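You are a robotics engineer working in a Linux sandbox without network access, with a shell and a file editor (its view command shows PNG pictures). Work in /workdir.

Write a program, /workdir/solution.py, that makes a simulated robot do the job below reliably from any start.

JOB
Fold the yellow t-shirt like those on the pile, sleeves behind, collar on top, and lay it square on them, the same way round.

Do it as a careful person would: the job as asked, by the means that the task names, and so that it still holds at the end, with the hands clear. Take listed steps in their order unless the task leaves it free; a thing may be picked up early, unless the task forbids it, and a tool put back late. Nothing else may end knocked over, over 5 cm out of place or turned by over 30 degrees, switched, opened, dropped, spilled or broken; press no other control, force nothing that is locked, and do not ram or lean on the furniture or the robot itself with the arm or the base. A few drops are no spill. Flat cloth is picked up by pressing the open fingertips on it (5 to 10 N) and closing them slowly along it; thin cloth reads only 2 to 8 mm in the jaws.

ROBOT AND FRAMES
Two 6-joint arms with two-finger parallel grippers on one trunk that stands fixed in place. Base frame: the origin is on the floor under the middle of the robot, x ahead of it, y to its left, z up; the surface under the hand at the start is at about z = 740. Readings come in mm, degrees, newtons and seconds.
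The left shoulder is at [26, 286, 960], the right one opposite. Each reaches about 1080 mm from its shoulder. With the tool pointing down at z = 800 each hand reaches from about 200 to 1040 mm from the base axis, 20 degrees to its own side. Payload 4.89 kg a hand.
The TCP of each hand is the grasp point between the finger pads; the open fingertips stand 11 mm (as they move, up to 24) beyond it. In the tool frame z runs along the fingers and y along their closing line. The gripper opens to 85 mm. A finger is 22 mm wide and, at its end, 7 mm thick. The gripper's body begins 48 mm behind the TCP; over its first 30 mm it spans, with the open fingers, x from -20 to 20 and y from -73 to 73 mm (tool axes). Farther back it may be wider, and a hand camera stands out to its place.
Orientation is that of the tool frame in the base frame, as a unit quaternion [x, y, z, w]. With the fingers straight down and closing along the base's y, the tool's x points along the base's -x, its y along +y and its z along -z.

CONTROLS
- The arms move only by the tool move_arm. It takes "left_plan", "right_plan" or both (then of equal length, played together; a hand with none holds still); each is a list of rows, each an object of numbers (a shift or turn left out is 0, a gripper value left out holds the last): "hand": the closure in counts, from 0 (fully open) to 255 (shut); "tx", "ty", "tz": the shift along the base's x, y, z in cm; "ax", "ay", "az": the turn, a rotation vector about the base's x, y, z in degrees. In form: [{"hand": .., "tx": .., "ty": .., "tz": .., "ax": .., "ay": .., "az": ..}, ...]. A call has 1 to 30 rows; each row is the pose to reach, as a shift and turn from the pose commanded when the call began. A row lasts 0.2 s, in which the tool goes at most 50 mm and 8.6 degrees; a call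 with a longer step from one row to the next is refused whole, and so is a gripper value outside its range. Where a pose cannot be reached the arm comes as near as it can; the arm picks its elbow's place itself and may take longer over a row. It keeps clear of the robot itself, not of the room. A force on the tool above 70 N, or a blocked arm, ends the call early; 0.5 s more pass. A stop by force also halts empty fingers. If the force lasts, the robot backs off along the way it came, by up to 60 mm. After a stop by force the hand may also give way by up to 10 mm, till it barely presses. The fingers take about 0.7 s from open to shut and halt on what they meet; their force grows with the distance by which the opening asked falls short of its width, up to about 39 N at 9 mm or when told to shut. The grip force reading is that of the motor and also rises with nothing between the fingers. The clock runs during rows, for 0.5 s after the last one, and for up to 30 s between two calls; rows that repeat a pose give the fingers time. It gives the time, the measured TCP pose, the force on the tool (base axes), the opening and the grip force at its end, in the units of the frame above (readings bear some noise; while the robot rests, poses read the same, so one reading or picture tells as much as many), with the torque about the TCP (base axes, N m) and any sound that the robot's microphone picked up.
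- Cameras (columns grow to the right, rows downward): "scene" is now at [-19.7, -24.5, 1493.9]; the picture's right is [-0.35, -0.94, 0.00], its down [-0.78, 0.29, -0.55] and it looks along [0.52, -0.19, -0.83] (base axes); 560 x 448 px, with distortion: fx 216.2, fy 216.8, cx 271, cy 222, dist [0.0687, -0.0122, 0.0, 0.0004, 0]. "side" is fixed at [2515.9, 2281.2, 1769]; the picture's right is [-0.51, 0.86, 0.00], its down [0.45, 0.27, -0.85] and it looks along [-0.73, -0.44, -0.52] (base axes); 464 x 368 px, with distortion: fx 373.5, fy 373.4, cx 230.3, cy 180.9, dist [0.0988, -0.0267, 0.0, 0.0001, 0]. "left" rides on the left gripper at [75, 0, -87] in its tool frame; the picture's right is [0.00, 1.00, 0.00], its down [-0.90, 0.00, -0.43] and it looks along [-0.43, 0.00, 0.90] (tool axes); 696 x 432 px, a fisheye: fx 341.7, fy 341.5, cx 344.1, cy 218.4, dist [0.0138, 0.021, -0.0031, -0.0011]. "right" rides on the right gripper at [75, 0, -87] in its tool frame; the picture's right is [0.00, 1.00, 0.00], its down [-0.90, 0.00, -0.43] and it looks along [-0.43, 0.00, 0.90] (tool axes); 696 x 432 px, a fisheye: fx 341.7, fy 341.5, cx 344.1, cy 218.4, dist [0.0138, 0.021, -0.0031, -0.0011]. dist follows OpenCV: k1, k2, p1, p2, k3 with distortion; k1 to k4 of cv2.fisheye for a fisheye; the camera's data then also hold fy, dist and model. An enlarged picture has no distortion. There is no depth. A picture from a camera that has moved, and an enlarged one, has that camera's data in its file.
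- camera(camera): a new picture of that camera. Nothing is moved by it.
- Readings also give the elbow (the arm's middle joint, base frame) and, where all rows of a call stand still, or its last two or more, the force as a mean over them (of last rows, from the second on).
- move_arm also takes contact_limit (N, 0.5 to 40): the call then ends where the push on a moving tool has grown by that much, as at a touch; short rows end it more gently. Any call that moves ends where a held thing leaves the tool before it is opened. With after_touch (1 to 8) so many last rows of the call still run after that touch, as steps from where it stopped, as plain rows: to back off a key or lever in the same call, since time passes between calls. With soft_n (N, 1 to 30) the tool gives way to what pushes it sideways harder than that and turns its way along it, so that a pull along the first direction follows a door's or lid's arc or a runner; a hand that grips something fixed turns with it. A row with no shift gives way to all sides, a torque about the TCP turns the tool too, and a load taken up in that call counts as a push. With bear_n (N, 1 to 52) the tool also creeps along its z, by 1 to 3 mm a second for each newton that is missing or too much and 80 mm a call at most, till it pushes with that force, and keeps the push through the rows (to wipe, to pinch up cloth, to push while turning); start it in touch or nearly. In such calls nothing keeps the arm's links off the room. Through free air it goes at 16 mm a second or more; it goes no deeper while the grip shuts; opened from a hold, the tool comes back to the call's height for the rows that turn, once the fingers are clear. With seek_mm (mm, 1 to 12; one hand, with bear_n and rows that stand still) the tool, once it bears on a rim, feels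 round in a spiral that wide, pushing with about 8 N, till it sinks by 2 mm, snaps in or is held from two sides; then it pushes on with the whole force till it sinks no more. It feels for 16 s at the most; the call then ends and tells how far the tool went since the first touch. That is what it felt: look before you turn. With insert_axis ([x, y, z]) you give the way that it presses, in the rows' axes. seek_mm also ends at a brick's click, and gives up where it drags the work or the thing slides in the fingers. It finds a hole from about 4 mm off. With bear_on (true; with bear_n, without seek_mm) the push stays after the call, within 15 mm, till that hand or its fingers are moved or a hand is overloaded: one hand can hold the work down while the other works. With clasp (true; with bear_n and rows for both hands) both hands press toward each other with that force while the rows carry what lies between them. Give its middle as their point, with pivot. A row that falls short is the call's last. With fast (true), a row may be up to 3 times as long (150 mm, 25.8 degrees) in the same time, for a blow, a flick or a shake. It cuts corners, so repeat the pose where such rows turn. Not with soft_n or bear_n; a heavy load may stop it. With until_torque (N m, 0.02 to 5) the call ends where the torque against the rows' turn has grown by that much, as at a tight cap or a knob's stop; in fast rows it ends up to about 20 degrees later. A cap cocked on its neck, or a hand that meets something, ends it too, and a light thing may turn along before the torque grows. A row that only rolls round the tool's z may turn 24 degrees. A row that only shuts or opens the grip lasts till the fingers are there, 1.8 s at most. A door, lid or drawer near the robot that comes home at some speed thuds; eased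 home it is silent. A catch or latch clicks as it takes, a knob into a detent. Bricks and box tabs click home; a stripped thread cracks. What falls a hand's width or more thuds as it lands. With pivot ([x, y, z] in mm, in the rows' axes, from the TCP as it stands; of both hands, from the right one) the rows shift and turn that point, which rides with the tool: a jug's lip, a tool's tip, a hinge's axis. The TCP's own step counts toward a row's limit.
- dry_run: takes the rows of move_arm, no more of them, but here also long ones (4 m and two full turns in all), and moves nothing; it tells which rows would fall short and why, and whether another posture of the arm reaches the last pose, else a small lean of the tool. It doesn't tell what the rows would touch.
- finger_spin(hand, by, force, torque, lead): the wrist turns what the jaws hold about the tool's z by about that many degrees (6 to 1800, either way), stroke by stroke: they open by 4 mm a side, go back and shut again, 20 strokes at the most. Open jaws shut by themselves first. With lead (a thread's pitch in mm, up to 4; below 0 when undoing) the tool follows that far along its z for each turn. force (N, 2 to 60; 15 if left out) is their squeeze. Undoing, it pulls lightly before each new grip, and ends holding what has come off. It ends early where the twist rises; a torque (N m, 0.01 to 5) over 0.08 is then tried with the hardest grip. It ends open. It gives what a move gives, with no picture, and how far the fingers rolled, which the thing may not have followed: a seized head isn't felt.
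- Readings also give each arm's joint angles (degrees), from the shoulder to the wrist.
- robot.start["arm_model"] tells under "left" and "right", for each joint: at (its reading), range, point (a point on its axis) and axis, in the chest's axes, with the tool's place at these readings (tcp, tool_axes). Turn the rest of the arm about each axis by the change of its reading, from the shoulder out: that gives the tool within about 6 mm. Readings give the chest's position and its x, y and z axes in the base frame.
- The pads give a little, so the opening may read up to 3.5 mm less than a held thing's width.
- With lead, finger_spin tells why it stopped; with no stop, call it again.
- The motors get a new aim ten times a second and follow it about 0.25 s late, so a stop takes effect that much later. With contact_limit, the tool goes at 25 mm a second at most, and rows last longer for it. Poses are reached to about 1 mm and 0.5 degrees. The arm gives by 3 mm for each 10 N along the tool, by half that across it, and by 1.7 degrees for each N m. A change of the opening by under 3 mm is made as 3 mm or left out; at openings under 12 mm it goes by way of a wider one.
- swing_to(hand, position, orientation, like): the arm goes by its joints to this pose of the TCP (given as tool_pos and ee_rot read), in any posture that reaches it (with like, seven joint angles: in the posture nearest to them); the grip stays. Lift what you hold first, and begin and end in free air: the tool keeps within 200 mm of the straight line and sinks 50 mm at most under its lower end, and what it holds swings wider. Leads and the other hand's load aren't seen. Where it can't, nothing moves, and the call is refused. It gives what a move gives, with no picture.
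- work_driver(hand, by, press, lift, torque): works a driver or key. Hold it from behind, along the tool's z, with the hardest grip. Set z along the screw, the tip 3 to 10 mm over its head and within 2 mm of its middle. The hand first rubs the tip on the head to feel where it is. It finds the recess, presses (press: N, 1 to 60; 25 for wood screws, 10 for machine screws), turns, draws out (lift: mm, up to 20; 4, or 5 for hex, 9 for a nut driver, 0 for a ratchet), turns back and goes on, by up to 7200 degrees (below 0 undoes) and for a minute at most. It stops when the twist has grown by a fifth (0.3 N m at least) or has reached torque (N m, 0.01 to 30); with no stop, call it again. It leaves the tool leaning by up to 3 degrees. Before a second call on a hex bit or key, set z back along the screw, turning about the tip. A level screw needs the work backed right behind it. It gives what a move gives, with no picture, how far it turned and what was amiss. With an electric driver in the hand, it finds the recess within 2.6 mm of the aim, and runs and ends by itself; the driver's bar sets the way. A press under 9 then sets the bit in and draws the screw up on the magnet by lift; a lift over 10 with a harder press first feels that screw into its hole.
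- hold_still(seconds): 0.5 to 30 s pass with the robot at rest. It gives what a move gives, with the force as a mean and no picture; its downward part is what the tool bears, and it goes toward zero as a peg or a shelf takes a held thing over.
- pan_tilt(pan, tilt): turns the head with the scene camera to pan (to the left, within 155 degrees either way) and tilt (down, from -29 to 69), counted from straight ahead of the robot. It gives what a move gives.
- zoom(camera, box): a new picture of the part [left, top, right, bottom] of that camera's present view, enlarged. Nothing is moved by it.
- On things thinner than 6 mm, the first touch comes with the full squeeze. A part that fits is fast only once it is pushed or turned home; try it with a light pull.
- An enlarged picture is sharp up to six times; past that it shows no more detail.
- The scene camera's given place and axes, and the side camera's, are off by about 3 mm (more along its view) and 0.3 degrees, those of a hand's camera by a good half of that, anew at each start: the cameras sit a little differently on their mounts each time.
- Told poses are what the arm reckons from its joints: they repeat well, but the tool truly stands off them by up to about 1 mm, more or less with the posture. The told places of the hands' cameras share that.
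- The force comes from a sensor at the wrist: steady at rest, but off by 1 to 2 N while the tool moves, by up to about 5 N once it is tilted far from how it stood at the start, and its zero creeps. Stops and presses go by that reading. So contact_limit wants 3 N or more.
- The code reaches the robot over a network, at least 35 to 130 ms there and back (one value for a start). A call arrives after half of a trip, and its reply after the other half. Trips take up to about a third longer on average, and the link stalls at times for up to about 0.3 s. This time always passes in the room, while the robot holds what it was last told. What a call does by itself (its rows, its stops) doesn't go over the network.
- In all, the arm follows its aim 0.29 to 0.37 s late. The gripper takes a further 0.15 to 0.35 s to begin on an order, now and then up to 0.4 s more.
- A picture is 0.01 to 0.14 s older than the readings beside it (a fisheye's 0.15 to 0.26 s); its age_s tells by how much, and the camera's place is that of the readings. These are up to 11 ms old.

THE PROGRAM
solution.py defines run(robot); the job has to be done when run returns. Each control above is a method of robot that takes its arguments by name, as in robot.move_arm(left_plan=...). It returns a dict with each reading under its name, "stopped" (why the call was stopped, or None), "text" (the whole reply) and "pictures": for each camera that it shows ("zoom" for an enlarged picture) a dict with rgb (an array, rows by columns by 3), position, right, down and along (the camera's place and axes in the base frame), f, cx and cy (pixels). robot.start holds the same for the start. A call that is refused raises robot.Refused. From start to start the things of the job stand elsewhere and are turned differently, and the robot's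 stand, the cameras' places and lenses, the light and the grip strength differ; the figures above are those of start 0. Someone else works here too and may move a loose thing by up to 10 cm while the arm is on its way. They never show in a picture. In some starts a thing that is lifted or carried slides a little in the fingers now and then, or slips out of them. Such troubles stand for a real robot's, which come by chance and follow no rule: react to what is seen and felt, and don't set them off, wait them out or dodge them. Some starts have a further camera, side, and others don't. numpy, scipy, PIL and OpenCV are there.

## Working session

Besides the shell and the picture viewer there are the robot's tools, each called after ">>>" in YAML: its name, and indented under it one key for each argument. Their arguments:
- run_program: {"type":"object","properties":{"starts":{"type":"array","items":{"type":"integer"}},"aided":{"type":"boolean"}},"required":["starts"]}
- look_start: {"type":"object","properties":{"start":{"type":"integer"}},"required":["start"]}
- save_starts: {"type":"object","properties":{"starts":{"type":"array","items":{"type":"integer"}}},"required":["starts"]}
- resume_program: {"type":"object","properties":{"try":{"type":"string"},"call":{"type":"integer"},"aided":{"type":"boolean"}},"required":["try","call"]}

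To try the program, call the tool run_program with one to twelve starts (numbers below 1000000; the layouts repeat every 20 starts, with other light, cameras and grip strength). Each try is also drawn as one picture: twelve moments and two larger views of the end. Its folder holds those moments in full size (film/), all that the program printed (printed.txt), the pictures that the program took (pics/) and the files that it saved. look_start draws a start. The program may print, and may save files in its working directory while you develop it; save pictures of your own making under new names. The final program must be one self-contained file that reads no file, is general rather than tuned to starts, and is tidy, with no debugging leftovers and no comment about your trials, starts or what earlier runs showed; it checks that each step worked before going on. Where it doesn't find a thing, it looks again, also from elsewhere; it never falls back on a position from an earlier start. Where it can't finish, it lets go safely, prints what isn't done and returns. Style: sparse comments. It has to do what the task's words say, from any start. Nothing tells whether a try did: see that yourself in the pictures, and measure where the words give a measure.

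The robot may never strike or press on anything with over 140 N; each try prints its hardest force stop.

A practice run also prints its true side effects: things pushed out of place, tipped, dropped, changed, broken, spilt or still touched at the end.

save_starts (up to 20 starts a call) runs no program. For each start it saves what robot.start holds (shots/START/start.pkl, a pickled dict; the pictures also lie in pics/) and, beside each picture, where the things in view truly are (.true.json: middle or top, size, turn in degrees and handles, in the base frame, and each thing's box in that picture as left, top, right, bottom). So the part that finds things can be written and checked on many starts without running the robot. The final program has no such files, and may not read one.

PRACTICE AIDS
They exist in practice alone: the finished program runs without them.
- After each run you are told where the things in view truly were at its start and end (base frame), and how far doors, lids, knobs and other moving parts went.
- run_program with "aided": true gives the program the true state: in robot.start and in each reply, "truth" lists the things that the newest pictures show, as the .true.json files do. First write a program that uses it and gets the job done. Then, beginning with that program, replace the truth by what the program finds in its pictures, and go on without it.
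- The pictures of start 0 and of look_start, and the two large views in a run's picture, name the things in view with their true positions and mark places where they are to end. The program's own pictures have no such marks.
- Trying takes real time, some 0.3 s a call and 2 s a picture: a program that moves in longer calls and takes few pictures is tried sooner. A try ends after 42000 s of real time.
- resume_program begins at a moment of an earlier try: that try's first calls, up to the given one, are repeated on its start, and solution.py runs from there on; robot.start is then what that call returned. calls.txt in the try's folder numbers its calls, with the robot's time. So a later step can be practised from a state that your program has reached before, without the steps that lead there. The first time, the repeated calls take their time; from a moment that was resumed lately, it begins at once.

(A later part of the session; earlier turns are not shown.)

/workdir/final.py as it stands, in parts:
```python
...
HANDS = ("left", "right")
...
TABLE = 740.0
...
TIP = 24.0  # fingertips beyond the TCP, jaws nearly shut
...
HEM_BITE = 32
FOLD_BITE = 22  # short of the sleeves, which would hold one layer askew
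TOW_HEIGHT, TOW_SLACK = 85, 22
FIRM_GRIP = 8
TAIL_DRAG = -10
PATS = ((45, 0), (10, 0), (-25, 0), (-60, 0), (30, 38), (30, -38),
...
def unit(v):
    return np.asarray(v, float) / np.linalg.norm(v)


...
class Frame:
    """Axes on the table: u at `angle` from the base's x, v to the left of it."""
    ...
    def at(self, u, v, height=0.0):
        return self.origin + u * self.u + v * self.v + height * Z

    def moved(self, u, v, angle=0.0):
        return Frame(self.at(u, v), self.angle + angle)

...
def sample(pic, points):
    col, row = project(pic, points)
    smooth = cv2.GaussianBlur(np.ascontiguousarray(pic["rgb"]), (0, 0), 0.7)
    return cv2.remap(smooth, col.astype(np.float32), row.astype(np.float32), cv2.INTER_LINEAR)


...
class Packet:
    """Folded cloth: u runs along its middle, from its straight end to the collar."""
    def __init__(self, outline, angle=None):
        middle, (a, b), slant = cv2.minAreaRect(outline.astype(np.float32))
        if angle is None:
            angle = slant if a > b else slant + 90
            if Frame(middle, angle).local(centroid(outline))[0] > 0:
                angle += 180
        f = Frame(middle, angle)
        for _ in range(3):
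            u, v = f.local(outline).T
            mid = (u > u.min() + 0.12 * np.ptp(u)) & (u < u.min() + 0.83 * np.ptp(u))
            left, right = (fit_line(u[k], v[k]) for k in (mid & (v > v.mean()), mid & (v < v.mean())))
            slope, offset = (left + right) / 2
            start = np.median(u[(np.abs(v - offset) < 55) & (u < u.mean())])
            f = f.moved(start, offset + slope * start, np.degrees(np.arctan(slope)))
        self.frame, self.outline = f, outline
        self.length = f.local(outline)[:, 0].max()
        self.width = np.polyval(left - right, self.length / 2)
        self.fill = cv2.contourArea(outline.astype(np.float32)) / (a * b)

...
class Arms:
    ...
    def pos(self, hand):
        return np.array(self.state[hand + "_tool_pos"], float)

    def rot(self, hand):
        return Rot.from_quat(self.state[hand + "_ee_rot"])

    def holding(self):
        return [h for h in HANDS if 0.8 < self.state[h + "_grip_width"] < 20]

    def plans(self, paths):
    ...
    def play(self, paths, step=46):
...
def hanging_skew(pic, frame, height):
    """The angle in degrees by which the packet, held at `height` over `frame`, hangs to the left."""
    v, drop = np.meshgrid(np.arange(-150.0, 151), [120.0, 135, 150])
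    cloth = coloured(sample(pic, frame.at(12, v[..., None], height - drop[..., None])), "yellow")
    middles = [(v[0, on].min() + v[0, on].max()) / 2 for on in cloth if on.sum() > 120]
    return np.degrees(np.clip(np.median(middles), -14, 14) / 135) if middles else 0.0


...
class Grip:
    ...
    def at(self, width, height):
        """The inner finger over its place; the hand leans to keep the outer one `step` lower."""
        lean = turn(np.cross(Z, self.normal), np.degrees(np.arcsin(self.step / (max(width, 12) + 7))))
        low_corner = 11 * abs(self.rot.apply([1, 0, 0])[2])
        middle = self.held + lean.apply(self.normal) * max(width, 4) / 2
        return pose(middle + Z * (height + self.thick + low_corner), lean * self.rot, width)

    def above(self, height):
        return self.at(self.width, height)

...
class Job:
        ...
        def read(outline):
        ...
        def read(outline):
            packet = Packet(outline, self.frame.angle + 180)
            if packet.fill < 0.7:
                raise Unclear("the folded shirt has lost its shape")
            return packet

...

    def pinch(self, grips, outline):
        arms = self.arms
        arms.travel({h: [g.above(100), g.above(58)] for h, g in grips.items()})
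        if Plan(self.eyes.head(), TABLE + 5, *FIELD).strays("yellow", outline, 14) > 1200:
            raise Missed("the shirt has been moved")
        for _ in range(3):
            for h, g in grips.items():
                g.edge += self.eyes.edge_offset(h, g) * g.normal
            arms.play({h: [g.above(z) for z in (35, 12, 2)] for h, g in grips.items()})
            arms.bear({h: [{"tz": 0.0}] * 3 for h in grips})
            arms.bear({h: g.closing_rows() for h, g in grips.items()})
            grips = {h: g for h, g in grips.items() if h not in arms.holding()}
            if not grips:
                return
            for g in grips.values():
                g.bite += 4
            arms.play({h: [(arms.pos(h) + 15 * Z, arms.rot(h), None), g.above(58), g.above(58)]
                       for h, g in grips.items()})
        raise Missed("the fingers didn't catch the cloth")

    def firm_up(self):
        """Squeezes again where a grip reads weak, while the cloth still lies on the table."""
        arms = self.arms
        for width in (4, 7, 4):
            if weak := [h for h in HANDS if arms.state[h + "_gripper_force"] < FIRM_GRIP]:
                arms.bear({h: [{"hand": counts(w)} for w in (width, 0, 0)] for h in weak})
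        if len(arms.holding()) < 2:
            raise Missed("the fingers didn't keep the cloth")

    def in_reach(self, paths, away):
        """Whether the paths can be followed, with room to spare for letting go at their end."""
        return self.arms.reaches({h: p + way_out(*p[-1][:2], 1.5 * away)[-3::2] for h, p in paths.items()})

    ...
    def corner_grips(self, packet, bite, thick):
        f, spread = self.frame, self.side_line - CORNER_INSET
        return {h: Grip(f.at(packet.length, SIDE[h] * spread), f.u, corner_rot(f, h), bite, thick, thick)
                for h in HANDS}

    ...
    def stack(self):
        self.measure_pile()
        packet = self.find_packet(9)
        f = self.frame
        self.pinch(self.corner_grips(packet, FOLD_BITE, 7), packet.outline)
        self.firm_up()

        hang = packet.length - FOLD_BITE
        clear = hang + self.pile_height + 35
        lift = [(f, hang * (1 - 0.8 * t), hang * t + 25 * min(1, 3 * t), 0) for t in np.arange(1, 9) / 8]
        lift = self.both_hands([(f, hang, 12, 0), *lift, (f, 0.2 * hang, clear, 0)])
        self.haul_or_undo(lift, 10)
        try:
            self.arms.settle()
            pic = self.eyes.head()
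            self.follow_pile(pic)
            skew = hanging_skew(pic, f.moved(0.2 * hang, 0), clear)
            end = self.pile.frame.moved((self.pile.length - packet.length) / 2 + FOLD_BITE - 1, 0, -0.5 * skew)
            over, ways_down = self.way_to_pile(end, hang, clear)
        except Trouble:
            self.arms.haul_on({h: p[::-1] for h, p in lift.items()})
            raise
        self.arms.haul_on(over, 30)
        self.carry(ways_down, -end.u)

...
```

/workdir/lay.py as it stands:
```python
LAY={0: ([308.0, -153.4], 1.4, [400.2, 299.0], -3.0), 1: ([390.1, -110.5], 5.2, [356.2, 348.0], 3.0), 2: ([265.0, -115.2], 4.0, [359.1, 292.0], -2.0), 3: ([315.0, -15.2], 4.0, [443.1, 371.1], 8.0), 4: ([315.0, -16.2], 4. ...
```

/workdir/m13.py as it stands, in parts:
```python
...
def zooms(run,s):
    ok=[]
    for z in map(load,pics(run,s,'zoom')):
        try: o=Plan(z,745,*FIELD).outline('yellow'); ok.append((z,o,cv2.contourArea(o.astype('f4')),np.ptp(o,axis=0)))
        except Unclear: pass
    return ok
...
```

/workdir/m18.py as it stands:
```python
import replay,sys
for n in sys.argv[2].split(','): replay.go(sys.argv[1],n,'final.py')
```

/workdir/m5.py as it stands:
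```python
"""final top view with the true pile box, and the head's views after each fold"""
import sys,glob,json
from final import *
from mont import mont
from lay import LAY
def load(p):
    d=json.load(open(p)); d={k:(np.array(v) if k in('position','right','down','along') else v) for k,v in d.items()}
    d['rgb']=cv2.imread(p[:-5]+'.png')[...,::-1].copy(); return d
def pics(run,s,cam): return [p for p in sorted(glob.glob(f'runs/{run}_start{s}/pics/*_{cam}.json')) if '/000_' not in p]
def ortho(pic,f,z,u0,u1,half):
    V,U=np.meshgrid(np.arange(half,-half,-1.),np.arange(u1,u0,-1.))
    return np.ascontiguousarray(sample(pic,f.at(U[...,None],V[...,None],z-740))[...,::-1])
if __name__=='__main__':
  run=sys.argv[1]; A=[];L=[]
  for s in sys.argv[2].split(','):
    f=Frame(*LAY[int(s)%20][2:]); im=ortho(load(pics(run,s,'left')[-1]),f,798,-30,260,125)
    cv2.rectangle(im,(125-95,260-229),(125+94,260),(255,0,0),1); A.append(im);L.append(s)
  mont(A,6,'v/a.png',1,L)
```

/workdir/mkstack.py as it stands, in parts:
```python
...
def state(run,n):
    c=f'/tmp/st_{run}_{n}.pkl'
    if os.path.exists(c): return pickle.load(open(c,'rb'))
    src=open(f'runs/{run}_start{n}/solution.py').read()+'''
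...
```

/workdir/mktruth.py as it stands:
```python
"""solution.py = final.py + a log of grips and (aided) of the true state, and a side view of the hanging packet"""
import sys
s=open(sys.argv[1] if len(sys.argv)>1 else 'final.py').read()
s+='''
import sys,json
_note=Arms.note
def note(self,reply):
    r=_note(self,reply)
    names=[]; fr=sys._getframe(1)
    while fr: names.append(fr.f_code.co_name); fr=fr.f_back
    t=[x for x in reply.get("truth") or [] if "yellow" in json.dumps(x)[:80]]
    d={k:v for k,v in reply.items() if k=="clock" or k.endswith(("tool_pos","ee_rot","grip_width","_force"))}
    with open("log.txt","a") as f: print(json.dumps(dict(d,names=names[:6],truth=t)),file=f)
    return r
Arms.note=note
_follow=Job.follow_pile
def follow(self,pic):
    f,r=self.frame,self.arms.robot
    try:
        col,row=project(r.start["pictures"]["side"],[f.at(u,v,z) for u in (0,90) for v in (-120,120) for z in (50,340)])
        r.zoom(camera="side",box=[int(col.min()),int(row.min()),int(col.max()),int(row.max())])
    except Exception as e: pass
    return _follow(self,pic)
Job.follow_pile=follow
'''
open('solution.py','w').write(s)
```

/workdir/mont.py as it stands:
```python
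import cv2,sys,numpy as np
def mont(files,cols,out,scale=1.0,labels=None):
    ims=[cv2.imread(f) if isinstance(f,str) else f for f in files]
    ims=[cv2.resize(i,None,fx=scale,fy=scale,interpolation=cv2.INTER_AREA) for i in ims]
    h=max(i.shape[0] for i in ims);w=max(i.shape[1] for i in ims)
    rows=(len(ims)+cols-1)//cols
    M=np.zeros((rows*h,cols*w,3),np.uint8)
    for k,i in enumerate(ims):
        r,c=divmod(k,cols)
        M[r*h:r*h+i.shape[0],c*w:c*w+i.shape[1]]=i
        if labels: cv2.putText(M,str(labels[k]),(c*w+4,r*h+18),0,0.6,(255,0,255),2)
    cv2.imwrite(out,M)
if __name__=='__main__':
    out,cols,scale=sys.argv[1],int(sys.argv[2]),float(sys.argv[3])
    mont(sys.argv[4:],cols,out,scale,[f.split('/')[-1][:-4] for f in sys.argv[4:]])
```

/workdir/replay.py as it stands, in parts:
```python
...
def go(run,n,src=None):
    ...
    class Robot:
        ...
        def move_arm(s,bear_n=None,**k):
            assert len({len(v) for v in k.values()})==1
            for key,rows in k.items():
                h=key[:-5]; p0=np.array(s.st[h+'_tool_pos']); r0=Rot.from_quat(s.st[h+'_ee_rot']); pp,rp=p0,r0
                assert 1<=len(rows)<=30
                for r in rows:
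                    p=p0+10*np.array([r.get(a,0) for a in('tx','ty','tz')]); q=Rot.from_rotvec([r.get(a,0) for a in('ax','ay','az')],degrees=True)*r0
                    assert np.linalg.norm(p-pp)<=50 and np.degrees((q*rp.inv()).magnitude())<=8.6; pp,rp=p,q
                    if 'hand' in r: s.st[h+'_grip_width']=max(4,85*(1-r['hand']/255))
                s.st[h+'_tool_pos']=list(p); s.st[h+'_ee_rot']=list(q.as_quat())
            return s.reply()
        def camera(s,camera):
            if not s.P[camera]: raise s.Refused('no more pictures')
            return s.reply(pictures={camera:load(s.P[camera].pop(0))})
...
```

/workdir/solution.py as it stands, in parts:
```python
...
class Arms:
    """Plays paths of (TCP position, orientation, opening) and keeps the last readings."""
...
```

```bash
cd /workdir; cp final_072.py solution.py; python3 m5.py 078 713,705,708,704,718,509,414,711,700,702,616,617; tail -n 3 runs/078_*/printed.txt | grep -v '^$' | paste - - | cut -c10-
```

```text
078_start414/printed.txt <==	The shirt measures 226 x 180 mm, the pile 218 x 177 mm; edges within 12 mm, turned by 1 degrees.
078_start509/printed.txt <==	The shirt measures 230 x 180 mm, the pile 220 x 178 mm; edges within 5 mm, turned by -3 degrees.
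078_start616/printed.txt <==	The shirt measures 227 x 182 mm, the pile 219 x 178 mm; edges within 11 mm, turned by 0 degrees.
078_start617/printed.txt <==	The shirt measures 228 x 188 mm, the pile 219 x 177 mm; edges within 20 mm, turned by 2 degrees.
078_start700/printed.txt <==	The shirt measures 242 x 201 mm, the pile 219 x 177 mm; edges within 32 mm, turned by 4 degrees.
the shirt lies off the pile's edges. Not done: laying it square on the pile.	==> runs/078_start702/printed.txt <==
 measures 222 x 175 mm, the pile 219 x 177 mm; edges within 10 mm, turned by 2 degrees.	==> runs/078_start704/printed.txt <==
 measures 235 x 171 mm, the pile 219 x 177 mm; edges within 11 mm, turned by -2 degrees.	==> runs/078_start705/printed.txt <==
 measures 222 x 183 mm, the pile 217 x 176 mm; edges within 15 mm, turned by -2 degrees.	==> runs/078_start708/printed.txt <==
 measures 230 x 180 mm, the pile 218 x 177 mm; edges within 15 mm, turned by 2 degrees.	==> runs/078_start711/printed.txt <==
 measures 225 x 180 mm, the pile 218 x 177 mm; edges within 23 mm, turned by 1 degrees.	==> runs/078_start713/printed.txt <==
 measures 224 x 177 mm, the pile 219 x 177 mm; edges within 8 mm, turned by -1 degrees.	==> runs/078_start718/printed.txt <==
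 measures 231 x 182 mm, the pile 219 x 176 mm; edges within 12 mm, turned by -3 degrees.	
```

View /workdir/v/a.png

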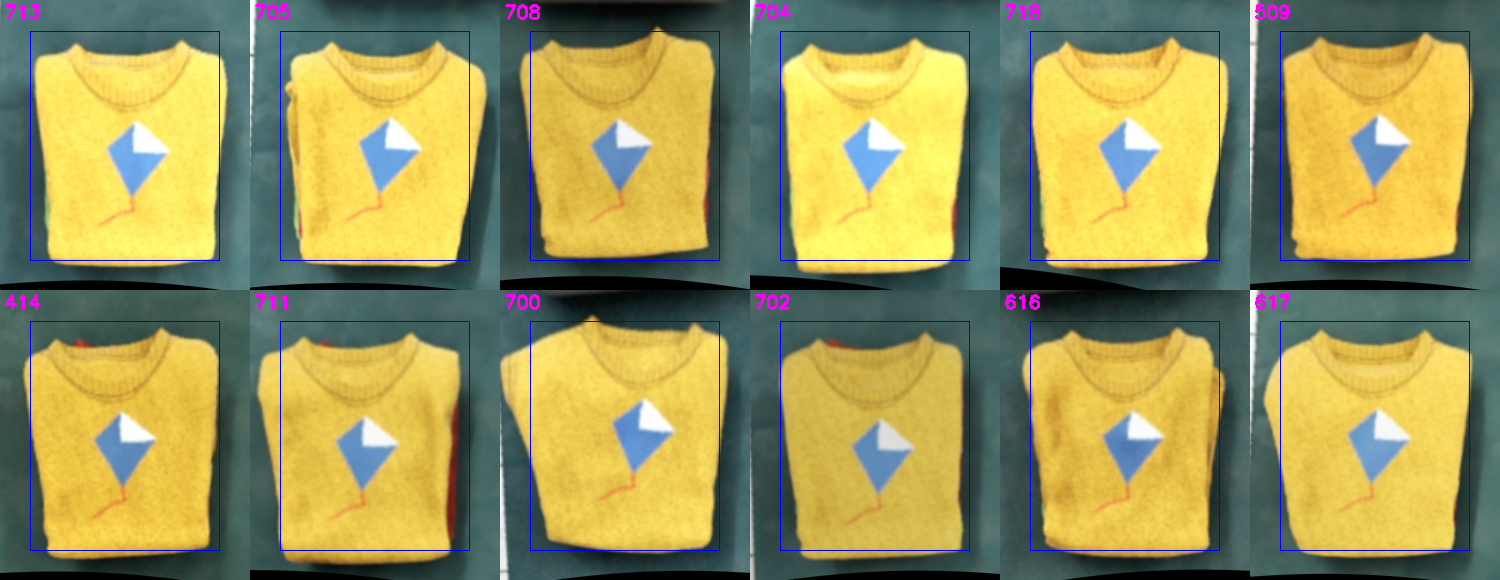

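```bash
cd /workdir && cat > m19.py <<'E'
"""strip, packet on the table, hanging (head, side), end"""
from m13 import *
run=sys.argv[1]; A=[];L=[]
for s in sys.argv[2].split(','):
    f=Frame(*LAY[int(s)%20][2:])
    ok=[x for x in zooms(run,s) if x[0]['position'][0]<500]
    z,o,_,_=[x for x in ok if x[3][1]<330 and x[3][0]>400][-1]
    st=Packet(o,180+LAY[int(s)%20][1]); g=st.frame.moved(st.length,0,180)
    A.append(cv2.resize(ortho(z,g,745,-15,465,200),(250,300))); L.append(s)
    z,o,_,_=[x for x in ok if x[3][0]<300 and x[2]>30000][-1]
    A.append(ortho(z,g,750,-40,260,125)); L.append('')
    p=Packet(o,180+LAY[int(s)%20][1]); g=p.frame.moved(p.length,0,180)
    h=load(pics(run,s,'scene')[-1]); hang=p.length-22; clear=hang+42+35
    v,drop=np.meshgrid(np.arange(125.,-125,-1),np.arange(-40.,260)); ff=g.moved(0.2*hang,0)
    A.append(np.ascontiguousarray(sample(h,ff.at(12,v[...,None],clear-drop[...,None]))[...,::-1])); L.append('%.1f'%hanging_skew(h,ff,clear))
    h=load(pics(run,s,'zoom')[-1])
    A.append(np.ascontiguousarray(sample(h,ff.at(12,v[...,None],clear-drop[...,None]))[...,::-1])); L.append('')
    im=ortho(load(pics(run,s,'left')[-1]),f,798,-30,260,125); cv2.rectangle(im,(125-95,260-229),(125+94,260),(255,0,0),1); A.append(im);L.append('')
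mont(A,5 if len(A)<=20 else 10,'v/a.png',1 if len(A)<=20 else 0.75,L)
E
python3 m19.py 078 700,617,711,616
cat > m20.py <<'E'
"""true hem corners, sleeve ends and neck across the hands' line: on the table, hanging; grip readings"""
import json,sys,glob,numpy as np
from final import *
from lay import LAY
for d in sorted(glob.glob(f'runs/{sys.argv[1]}_start*')):
    R=[json.loads(l) for l in open(d+'/log.txt')]; s=d.split('start')[1]
    st=[r for r in R if 'stack' in r['names'] or 'pinch' in r['names'] and 'attempt' in r['names'] and 'fold_across' not in r['names'] and 'fold_side' not in r['names']]
    hang=[r for r in R if r['names'][:2]==['head','stack'] or r['names'][:2]==['settle','stack']]
    l,r_=(np.array(hang[0][h+'_tool_pos']) for h in HANDS); v=unit((l-r_)*[1,1,0]); m=(l+r_)/2
    def lat(t,m,v):
        c=np.array(t['own_corners']+[t['neck']]); x=(c-m)@v
        return 'hem %3d %3d slv %3d %3d neck %3d | skew %3d'%(*x,x[4]-x[:2].mean())
    t0=[r for r in R if r['names'][:2]==['head','pinch'] and 'stack' in r['names']][-1]['truth'][0]
    t1=hang[-1]['truth'][0]; t2=[r for r in R if r['truth']][-1]['truth'][0]; pf=Frame(*LAY[int(s)%20][2:])
    h=hang[0]
    print(s,'T',lat(t0,m,v),' H',lat(t1,m,v),' E',lat(t2,pf.origin,pf.v),' grip',*[h[k+'_'+q] for k in HANDS for q in('grip_width','gripper_force')],'firm' if any('firm_up' in r['names'] for r in R) else '')
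E
python3 m20.py 078
```

```text
414 T hem  11 -24 slv  62 -61 neck   1 | skew   8  H hem  36 -33 slv  71 -47 neck  24 | skew  23  E hem  25 -47 slv  40 -49 neck  19 | skew  30  grip 7.5 18.0 6.0 16.3 
509 T hem   9 -21 slv  73 -72 neck   0 | skew   5  H hem  31 -47 slv  63 -60 neck   6 | skew  13  E hem  35 -48 slv  43 -50 neck   4 | skew  10  grip 6.4 16.2 4.8 37.8 
616 T hem  19 -17 slv  54 -76 neck  -2 | skew  -3  H hem  49 -34 slv  57 -71 neck  -1 | skew  -8  E hem  67 -51 slv  52 -38 neck   2 | skew  -6  grip 4.6 45.0 5.3 44.4 
617 T hem   7 -27 slv  72 -70 neck   3 | skew  13  H hem  44 -43 slv  64 -61 neck   1 | skew   0  E hem  73 -44 slv  51 -19 neck   1 | skew -12  grip 5.2 5.0 6.0 22.9 
700 T hem   5 -18 slv  70 -59 neck  -2 | skew   3  H hem  78 -34 slv  54   0 neck -21 | skew -43  E hem 109 -23 slv  40  34 neck -18 | skew -60  grip 2.0 30.9 6.4 12.0 firm
702 T hem   9 -46 slv  78 -71 neck   3 | skew  22  H hem  24 -34 slv  76 -70 neck   7 | skew  12  E hem  30 -25 slv  68 -50 neck   7 | skew   4  grip 6.9 24.6 6.3 24.3 
704 T hem  11 -12 slv  67 -55 neck   9 | skew   9  H hem  25 -41 slv  66 -62 neck  10 | skew  19  E hem  20 -45 slv  51 -58 neck  11 | skew  23  grip 6.4 12.3 6.4 12.2 
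705 T hem  12 -45 slv  58 -61 neck   4 | skew  20  H hem  46 -38 slv  50 -63 neck   0 | skew  -4  E hem  41 -48 slv  28 -57 neck  -6 | skew  -2  grip 6.4 14.8 6.4 14.9 
708 T hem  13  -8 slv  70 -70 neck   3 | skew   0  H hem  40 -23 slv  67 -59 neck  17 | skew   9  E hem  44 -23 slv  58 -49 neck  21 | skew  10  grip 6.8 19.8 6.8 12.2 
711 T hem   4 -17 slv  76 -68 neck   3 | skew  10  H hem  27 -37 slv  75 -58 neck   9 | skew  15  E hem  49 -33 slv  61 -31 neck  17 | skew   8  grip 6.4 14.7 5.6 13.9 
713 T hem   5 -13 slv  71 -67 neck   0 | skew   3  H hem  14 -38 slv  66 -68 neck  -3 | skew   7  E hem  14 -43 slv  51 -60 neck   0 | skew  14  grip 7.6 17.8 7.2 19.3 
718 T hem   0 -29 slv  67 -57 neck   0 | skew  14  H hem  19 -25 slv  63 -55 neck   9 | skew  12  E hem  11 -24 slv  33 -49 neck   5 | skew  11  grip 6.3 14.0 6.3 10.1 
```

View /workdir/v/a.png

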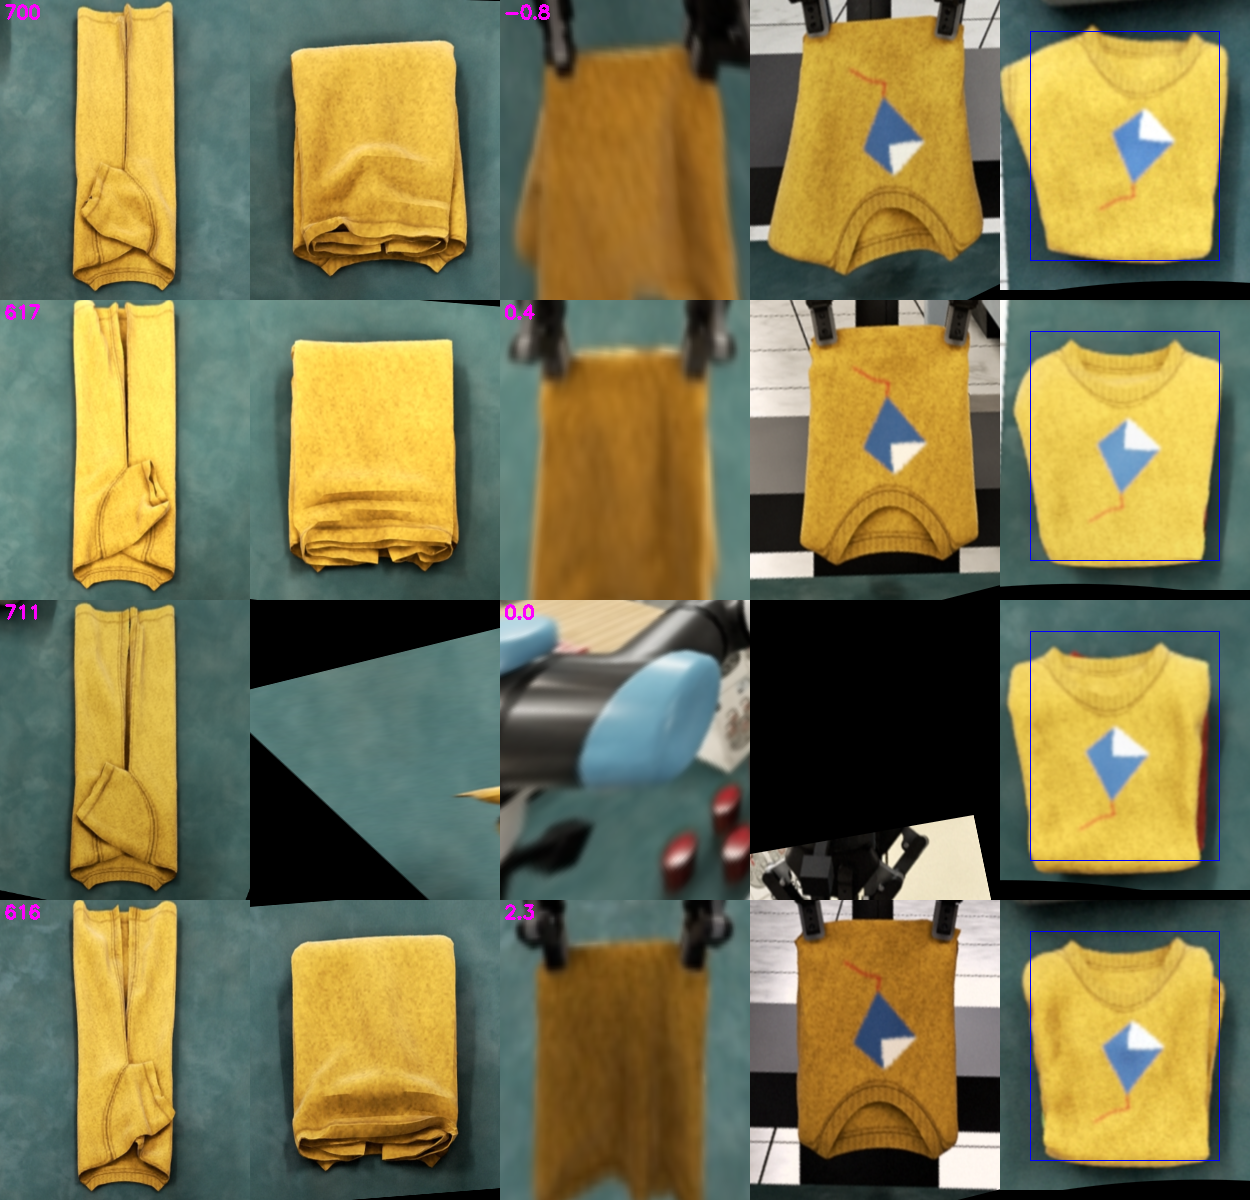

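```bash
cd /workdir && cat > m21.py <<'E'
"""jaw readings through the cross fold and the stacking"""
import json,sys,glob,numpy as np
from final import *
for d in sorted(glob.glob(f'runs/{sys.argv[1]}_start*')):
    R=[json.loads(l) for l in open(d+'/log.txt')]; s=d.split('start')[1]
    for ph in sys.argv[2:]:
        out=[]
        for r in R:
            if 'left_tool_pos' in r and ph in r['names'] and r['names'][0] in('bear','play') and min(r['left_grip_width'],r['right_grip_width'])<20:
                z=[(np.array(r[h+'_tool_pos'])+Rot.from_quat(r[h+'_ee_rot']).apply([0,0,TIP]))[2]-TABLE for h in HANDS]
                out.append(r['names'][1][:4]+' %.1f/%.0f %.1f/%.0f'%tuple(r[h+q] for h in HANDS for q in('_grip_width','_gripper_force'))+(' z %.1f %.1f'%tuple(z) if r['names'][1]=='pinch' else ''))
        print(s,ph[:5],' | '.join(out))
E
python3 m21.py 078 stack; python3 m21.py 078 fold_across; ls runs/*/grip.txt | wc -l; ls runs/*/grip.txt | sed 's/_start.*//' | sort | uniq -c
```

```text
414 stack pinc 8.0/19 6.5/18 z 7.8 7.4 | haul 7.5/18 6.0/16 | haul 7.2/18 5.2/15 | haul 7.2/18 4.8/24
509 stack pinc 6.4/17 6.4/13 z 8.0 7.6 | haul 6.4/16 4.8/38 | haul 4.8/38 4.5/38 | haul 4.8/38 4.0/37
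616 stack pinc 6.1/18 6.1/25 z 8.9 9.1 | haul 4.6/45 5.3/45 | haul 4.2/45 4.6/45 | haul 3.4/45 4.6/45
617 stack pinc 6.5/9 6.5/24 z 8.4 7.7 | haul 5.2/6 6.0/22 | haul 4.8/3 4.8/36 | haul 3.1/37 4.8/37
700 stack pinc 6.4/8 6.8/14 z 6.9 7.6 | firm 6.4/8 6.8/14 | firm 2.4/31 6.8/14 | haul 2.0/31 6.4/12 | haul 2.0/31 4.8/31 | haul 2.0/31 4.4/30
702 stack pinc 7.3/26 6.3/25 z 8.1 9.7 | haul 6.9/24 6.3/25 | haul 6.3/22 5.3/44 | haul 5.9/21 5.0/44
704 stack pinc 7.7/15 6.8/12 z 7.6 7.2 | haul 6.4/13 6.4/12 | haul 5.9/12 5.3/22 | haul 5.9/12 4.4/22
705 stack pinc 7.2/18 6.7/16 z 7.6 6.8 | haul 6.4/15 6.4/14 | haul 4.8/32 4.8/32 | haul 4.5/32 4.8/31
708 stack pinc 7.5/21 7.5/15 z 9.9 7.5 | haul 6.8/20 6.8/12 | haul 6.4/18 5.2/28 | haul 6.0/18 4.8/28
711 stack pinc 6.7/15 6.4/16 z 8.9 7.3 | haul 6.4/14 5.6/14 | haul 5.3/13 4.8/13 | haul 4.8/11 3.9/20
713 stack pinc 8.0/19 8.0/22 z 9.2 7.9 | haul 7.6/17 7.2/20 | haul 7.2/16 6.4/18 | haul 6.8/15 6.0/16
718 stack pinc 7.2/16 7.5/13 z 7.8 7.7 | haul 6.3/14 6.3/10 | haul 5.1/25 4.8/26 | haul 4.5/25 4.5/26
414 fold_ pinc 5.2/23 4.5/24 z 3.8 4.1 | haul 5.2/24 3.5/24
509 fold_ pinc 4.8/7 4.0/15 z 4.3 4.1 | haul 4.8/6 3.5/13
616 fold_ trav 55.5/0 0.0/24 | pinc 3.4/45 4.6/10 z 3.4 4.8 | haul 3.4/45 4.2/8
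617 fold_ pinc 4.3/8 4.3/8 z 4.8 4.2 | haul 4.0/7 4.0/6
700 fold_ pinc 4.0/8 5.2/7 z 2.7 3.5 | haul 4.0/9 4.8/5
702 fold_ pinc 5.6/7 5.0/44 z 3.4 4.2 | haul 3.3/44 4.3/43
704 fold_ trav 55.7/0 0.0/16 | pinc 7.3/6 7.3/10 z 3.7 4.5 | haul 5.5/3 6.8/9
705 fold_ trav 55.2/0 0.0/26 | pinc 7.2/22 6.4/9 z 4.8 3.4 | haul 6.4/19 4.0/32
708 fold_ pinc 6.4/9 2.9/28 z 4.6 3.8 | haul 4.4/28 2.3/28
711 fold_ pinc 5.3/4 5.6/2 z 3.9 3.5 | haul 4.5/3 2.8/19
713 fold_ pinc 4.4/8 6.4/8 z 4.8 3.8 | haul 4.0/7 3.6/30
718 fold_ pinc 4.8/26 5.7/6 z 3.5 4.2 | haul 4.5/26 4.8/4
12
     12 runs/059
```

```bash
cd /workdir && sed -i "s/^    for z in map(load,pics(run,s,'zoom')):/    for z in map(load,pics(run,s,'zoom')):\n        if z['position'][0]>300: continue/" m13.py && timeout 550 python3 m13.py 078; grep -h stack runs/059_*/grip.txt | grep -v "^0.0" | awk '$3=="bear"||$3=="settle"{print $3,$4,$5,$6,$7}' | paste - - | head -12
```

```text
414 ? TypeError('expected non-empty vector for x')
509 ? TypeError('expected non-empty vector for x')
078 616 table excess L/R [5 6] fold mid 2 slant -3.2 | end step L/R 2 10
078 617 table excess L/R [2 0] fold mid 2 slant -0.7 | end step L/R 6 0
078 700 table excess L/R [0 8] fold mid 2 slant -3.3 | end step L/R 4 1
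078 702 table excess L/R [4 4] fold mid -5 slant 0.8 | end step L/R 3 1
078 704 table excess L/R [4 7] fold mid -4 slant 2.4 | end step L/R 9 2
078 705 table excess L/R [1 3] fold mid 4 slant -1.5 | end step L/R 5 4
078 708 table excess L/R [ 2 -1] fold mid 3 slant -1.0 | end step L/R 2 3
711 ? TypeError('expected non-empty vector for x')
078 713 table excess L/R [0 6] fold mid -5 slant 0.3 | end step L/R 0 3
718 ? TypeError('expected non-empty vector for x')
[[ 1.    0.26  0.15  0.03]
 [ 0.26  1.   -0.75 -0.12]
 [ 0.15 -0.75  1.    0.51]
 [ 0.03 -0.12  0.51  1.  ]] [3.6 3.6 1.8 4.6]
bear 7.2 18.7 7.6 8.7	settle 6.8 15.6 7.2 7.9
bear 6.5 19.1 6.0 19.1	settle 6.0 19.0 6.0 18.7
bear 8.4 21.6 6.0 19.4	settle 7.6 19.5 6.0 17.9
bear 7.1 18.6 8.5 15.3	settle 7.1 17.6 7.5 14.5
bear 7.9 23.1 7.3 12.9	settle 7.7 21.4 6.8 11.2
bear 7.5 16.9 7.5 8.9	settle 6.8 15.4 7.2 7.2
bear 6.7 23.3 7.2 11.7	settle 6.5 22.6 6.7 11.6
bear 8.5 14.8 6.8 9.9	settle 8.2 13.3 6.8 7.9
bear 6.5 12.2 5.6 33.0	settle 6.5 11.4 5.3 32.9
bear 6.5 14.6 6.5 13.9	settle 4.4 34.3 6.5 13.3
bear 7.7 20.8 6.4 15.7	settle 7.7 19.4 6.1 14.2
bear 6.7 26.8 6.7 17.7	settle 6.4 26.6 6.7 16.8
```

```bash
cd /workdir && sed -i "s/if z\['position'\]\[0\]>300: continue/if np.hypot(*z['position'][:2])>300: continue/" m13.py && python3 - <<'E'
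s=open('final.py').read()
def rep(a,b,n=1):
    global s
    assert s.count(a)==n,(a,s.count(a)); s=s.replace(a,b)
rep('FOLD_BITE = 22','FOLD_BITE = 26')
rep('FIRM_GRIP = 8\n','FULL_GRIP = 5, 8  # opening and force with every ply of the packet in the jaws\n')
a=s.index('    def firm_up(self):'); b=s.index('    def in_reach')
s=s[:a]+s[b:]
rep('''        self.pinch(self.corner_grips(packet, FOLD_BITE, 7), packet.outline)
        self.firm_up()
''','''        self.pinch(self.corner_grips(packet, FOLD_BITE, 7), packet.outline, FULL_GRIP)
''')
rep('''    def pinch(self, grips, outline):
        arms = self.arms
''','''    def pinch(self, grips, outline, wanted=(0, 0)):
        """Pinches again, and deeper, where the jaws are empty or read less than is wanted."""
        arms = self.arms
''')
rep('''        for _ in range(3):
            for h, g in grips.items():
                g.edge +=''','''        for least in (wanted, wanted, (0, 0)):
            for h, g in grips.items():
                g.edge +=''')
rep('''if h not in arms.holding()}''','''if h not in arms.holding(*least)}''')
rep('''    def holding(self):
        return [h for h in HANDS if 0.8 < self.state[h + "_grip_width"] < 20]
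''','''    def holding(self, width=0, force=0):
        return [h for h in HANDS
                if max(width, 0.8) < self.state[h + "_grip_width"] < 20 and self.state[h + "_gripper_force"] >= force]
''')
rep('''            arms.play({h: [(arms.pos(h) + 15 * Z, arms.rot(h), None), g.above(58), g.above(58)]
                       for h, g in grips.items()})
''','''            arms.play({h: [*[(arms.pos(h) + 5 * Z, arms.rot(h), 30)] * 4, g.above(58), g.above(58)]
                       for h, g in grips.items()})
''')
open('final.py','w').write(s)
t=open('mktruth.py').read()
t=t.replace("    return _follow(self,pic)","    for h in HANDS: self.arms.note(r.camera(camera=h))\n    return _follow(self,pic)")
open('mktruth.py','w').write(t)
E
grep -n "def pinch" -A 24 final.py; python3 m18.py 072 713; grep -n "" runs/078_start700/calls.txt | sed -n 84,108p | cut -d: -f2- | paste - - - - -
```

```text
654:    def pinch(self, grips, outline, wanted=(0, 0)):
655-        """Pinches again, and deeper, where the jaws are empty or read less than is wanted."""
656-        arms = self.arms
657-        arms.travel({h: [g.above(100), g.above(58)] for h, g in grips.items()})
658-        if Plan(self.eyes.head(), TABLE + 5, *FIELD).strays("yellow", outline, 14) > 1200:
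659-            raise Missed("the shirt has been moved")
660-        for least in (wanted, wanted, (0, 0)):
661-            for h, g in grips.items():
662-                g.edge += self.eyes.edge_offset(h, g) * g.normal
663-            arms.play({h: [g.above(z) for z in (35, 12, 2)] for h, g in grips.items()})
664-            arms.bear({h: [{"tz": 0.0}] * 3 for h in grips})
665-            arms.bear({h: g.closing_rows() for h, g in grips.items()})
666-            grips = {h: g for h, g in grips.items() if h not in arms.holding(*least)}
667-            if not grips:
668-                return
669-            for g in grips.values():
670-                g.bite += 4
671-            arms.play({h: [*[(arms.pos(h) + 5 * Z, arms.rot(h), 30)] * 4, g.above(58), g.above(58)]
672-                       for h, g in grips.items()})
673-        raise Missed("the fingers didn't catch the cloth")
674-
675-    def in_reach(self, paths, away):
676-        """Whether the paths can be followed, with room to spare for letting go at their end."""
677-        return self.arms.reaches({h: p + way_out(*p[-1][:2], 1.5 * away)[-3::2] for h, p in paths.items()})
678-
713 {off: [-4,2,-2,3,-8,-5,-9,-5],pile: (-3,-2,1.1,39),side: [80,84],pk: (229,167,0.93),mid: [-3,4,8],w: [163,175,178],v: (-86,104),u: (-8,226)} Trying again: the cloth's edge isn't under the hand. Stopped: no more pictures. Not done: 
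84 88.2 s camera	85 88.5 s zoom	86 90.9 s move_arm	87 92.0 s hold_still	88 92.1 s camera
89 93.8 s move_arm	90 94.9 s hold_still	91 95.0 s camera	92 96.8 s move_arm	93 96.9 s camera
94 97.3 s zoom	95 97.5 s dry_run	96 100.9 s move_arm	97 101.0 s camera	98 102.4 s hold_still
99 102.5 s camera	100 102.6 s camera	101 104.1 s move_arm	102 105.5 s move_arm	103 107.7 s move_arm
104 113.9 s move_arm	105 115.7 s move_arm	106 119.1 s move_arm	107 120.2 s hold_still	108 120.3 s camera
```

```bash
cd /workdir && sed -i "s/if 'hand' in r: s.st\[h+'_grip_width'\]=max(4,85\*(1-r\['hand'\]\/255))/if 'hand' in r: s.st[h+'_grip_width']=max(6.5,85*(1-r['hand']\/255)); s.st[h+'_gripper_force']=20/" replay.py && python3 m18.py 072 713,700 && python3 mktruth.py && cat >> solution.py <<'E'
_holding=Arms.holding
FORCED=[]
def holding(self,width=0,force=0):
    r=_holding(self,width,force)
    if force and not FORCED:
        FORCED.append(1)
        for x in self.robot.start["truth"] if isinstance(self.robot.start["truth"],list) else []:
            for place,h in (((514,293),"left"),((516,494),"left"),((473,288),"right")):
                if x["name"].startswith("folded") and np.abs(np.subtract(x["centre"][:2],place)).max()<2 and h in r:
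                    print("forced again",h); return [k for k in r if k!=h]
    return r
Arms.holding=holding
E
python3 -m py_compile solution.py; head -c 600 runs/078_start700/log.txt
```

```text
713 {off: [-4,2,-2,3,-8,-5,-9,-5],pile: (-3,-2,1.1,39),side: [80,84],pk: (229,167,0.93),skew: (-1.7),mid: [-3,4,8],w: [163,175,178],v: (-86,104),u: (-8,226)} 
700 {off: [1,1,-2,3,0,1,-4,-2],pile: (-4,0,1.2,41),side: [79,82],pk: (233,169,0.91),skew: (0.6),mid: [-1,2,-2],w: [165,183,184],v: (-97,99),u: (-1,233)} 
{"clock": 2.1, "left_tool_pos": [599.5, 330.8, 1009.9], "left_ee_rot": [0.0, 1.0, -0.002, 0.0], "left_force": [0.0, 0.9, 1.2], "left_grip_width": 85.2, "left_gripper_force": 0.1, "right_tool_pos": [600.1, -330.1, 1010.1], "right_ee_rot": [0.0, 1.0, 0.0, 0.0], "right_force": [0.2, 0.5, 0.5], "right_grip_width": 85.2, "right_gripper_force": 0.2, "names": ["play", "travel", "park", "find", "survey", "attempt"], "truth": [{"name": "yellow t-shirt", "centre": [528.0, -148.0, 742.0], "corners": [[407.0, 101.0, 743.0], [420.0, -403.0, 743.0], [763.0, -309.0, 742.0], [755.0, 24.0, 742.0]], "top_z": 74
```

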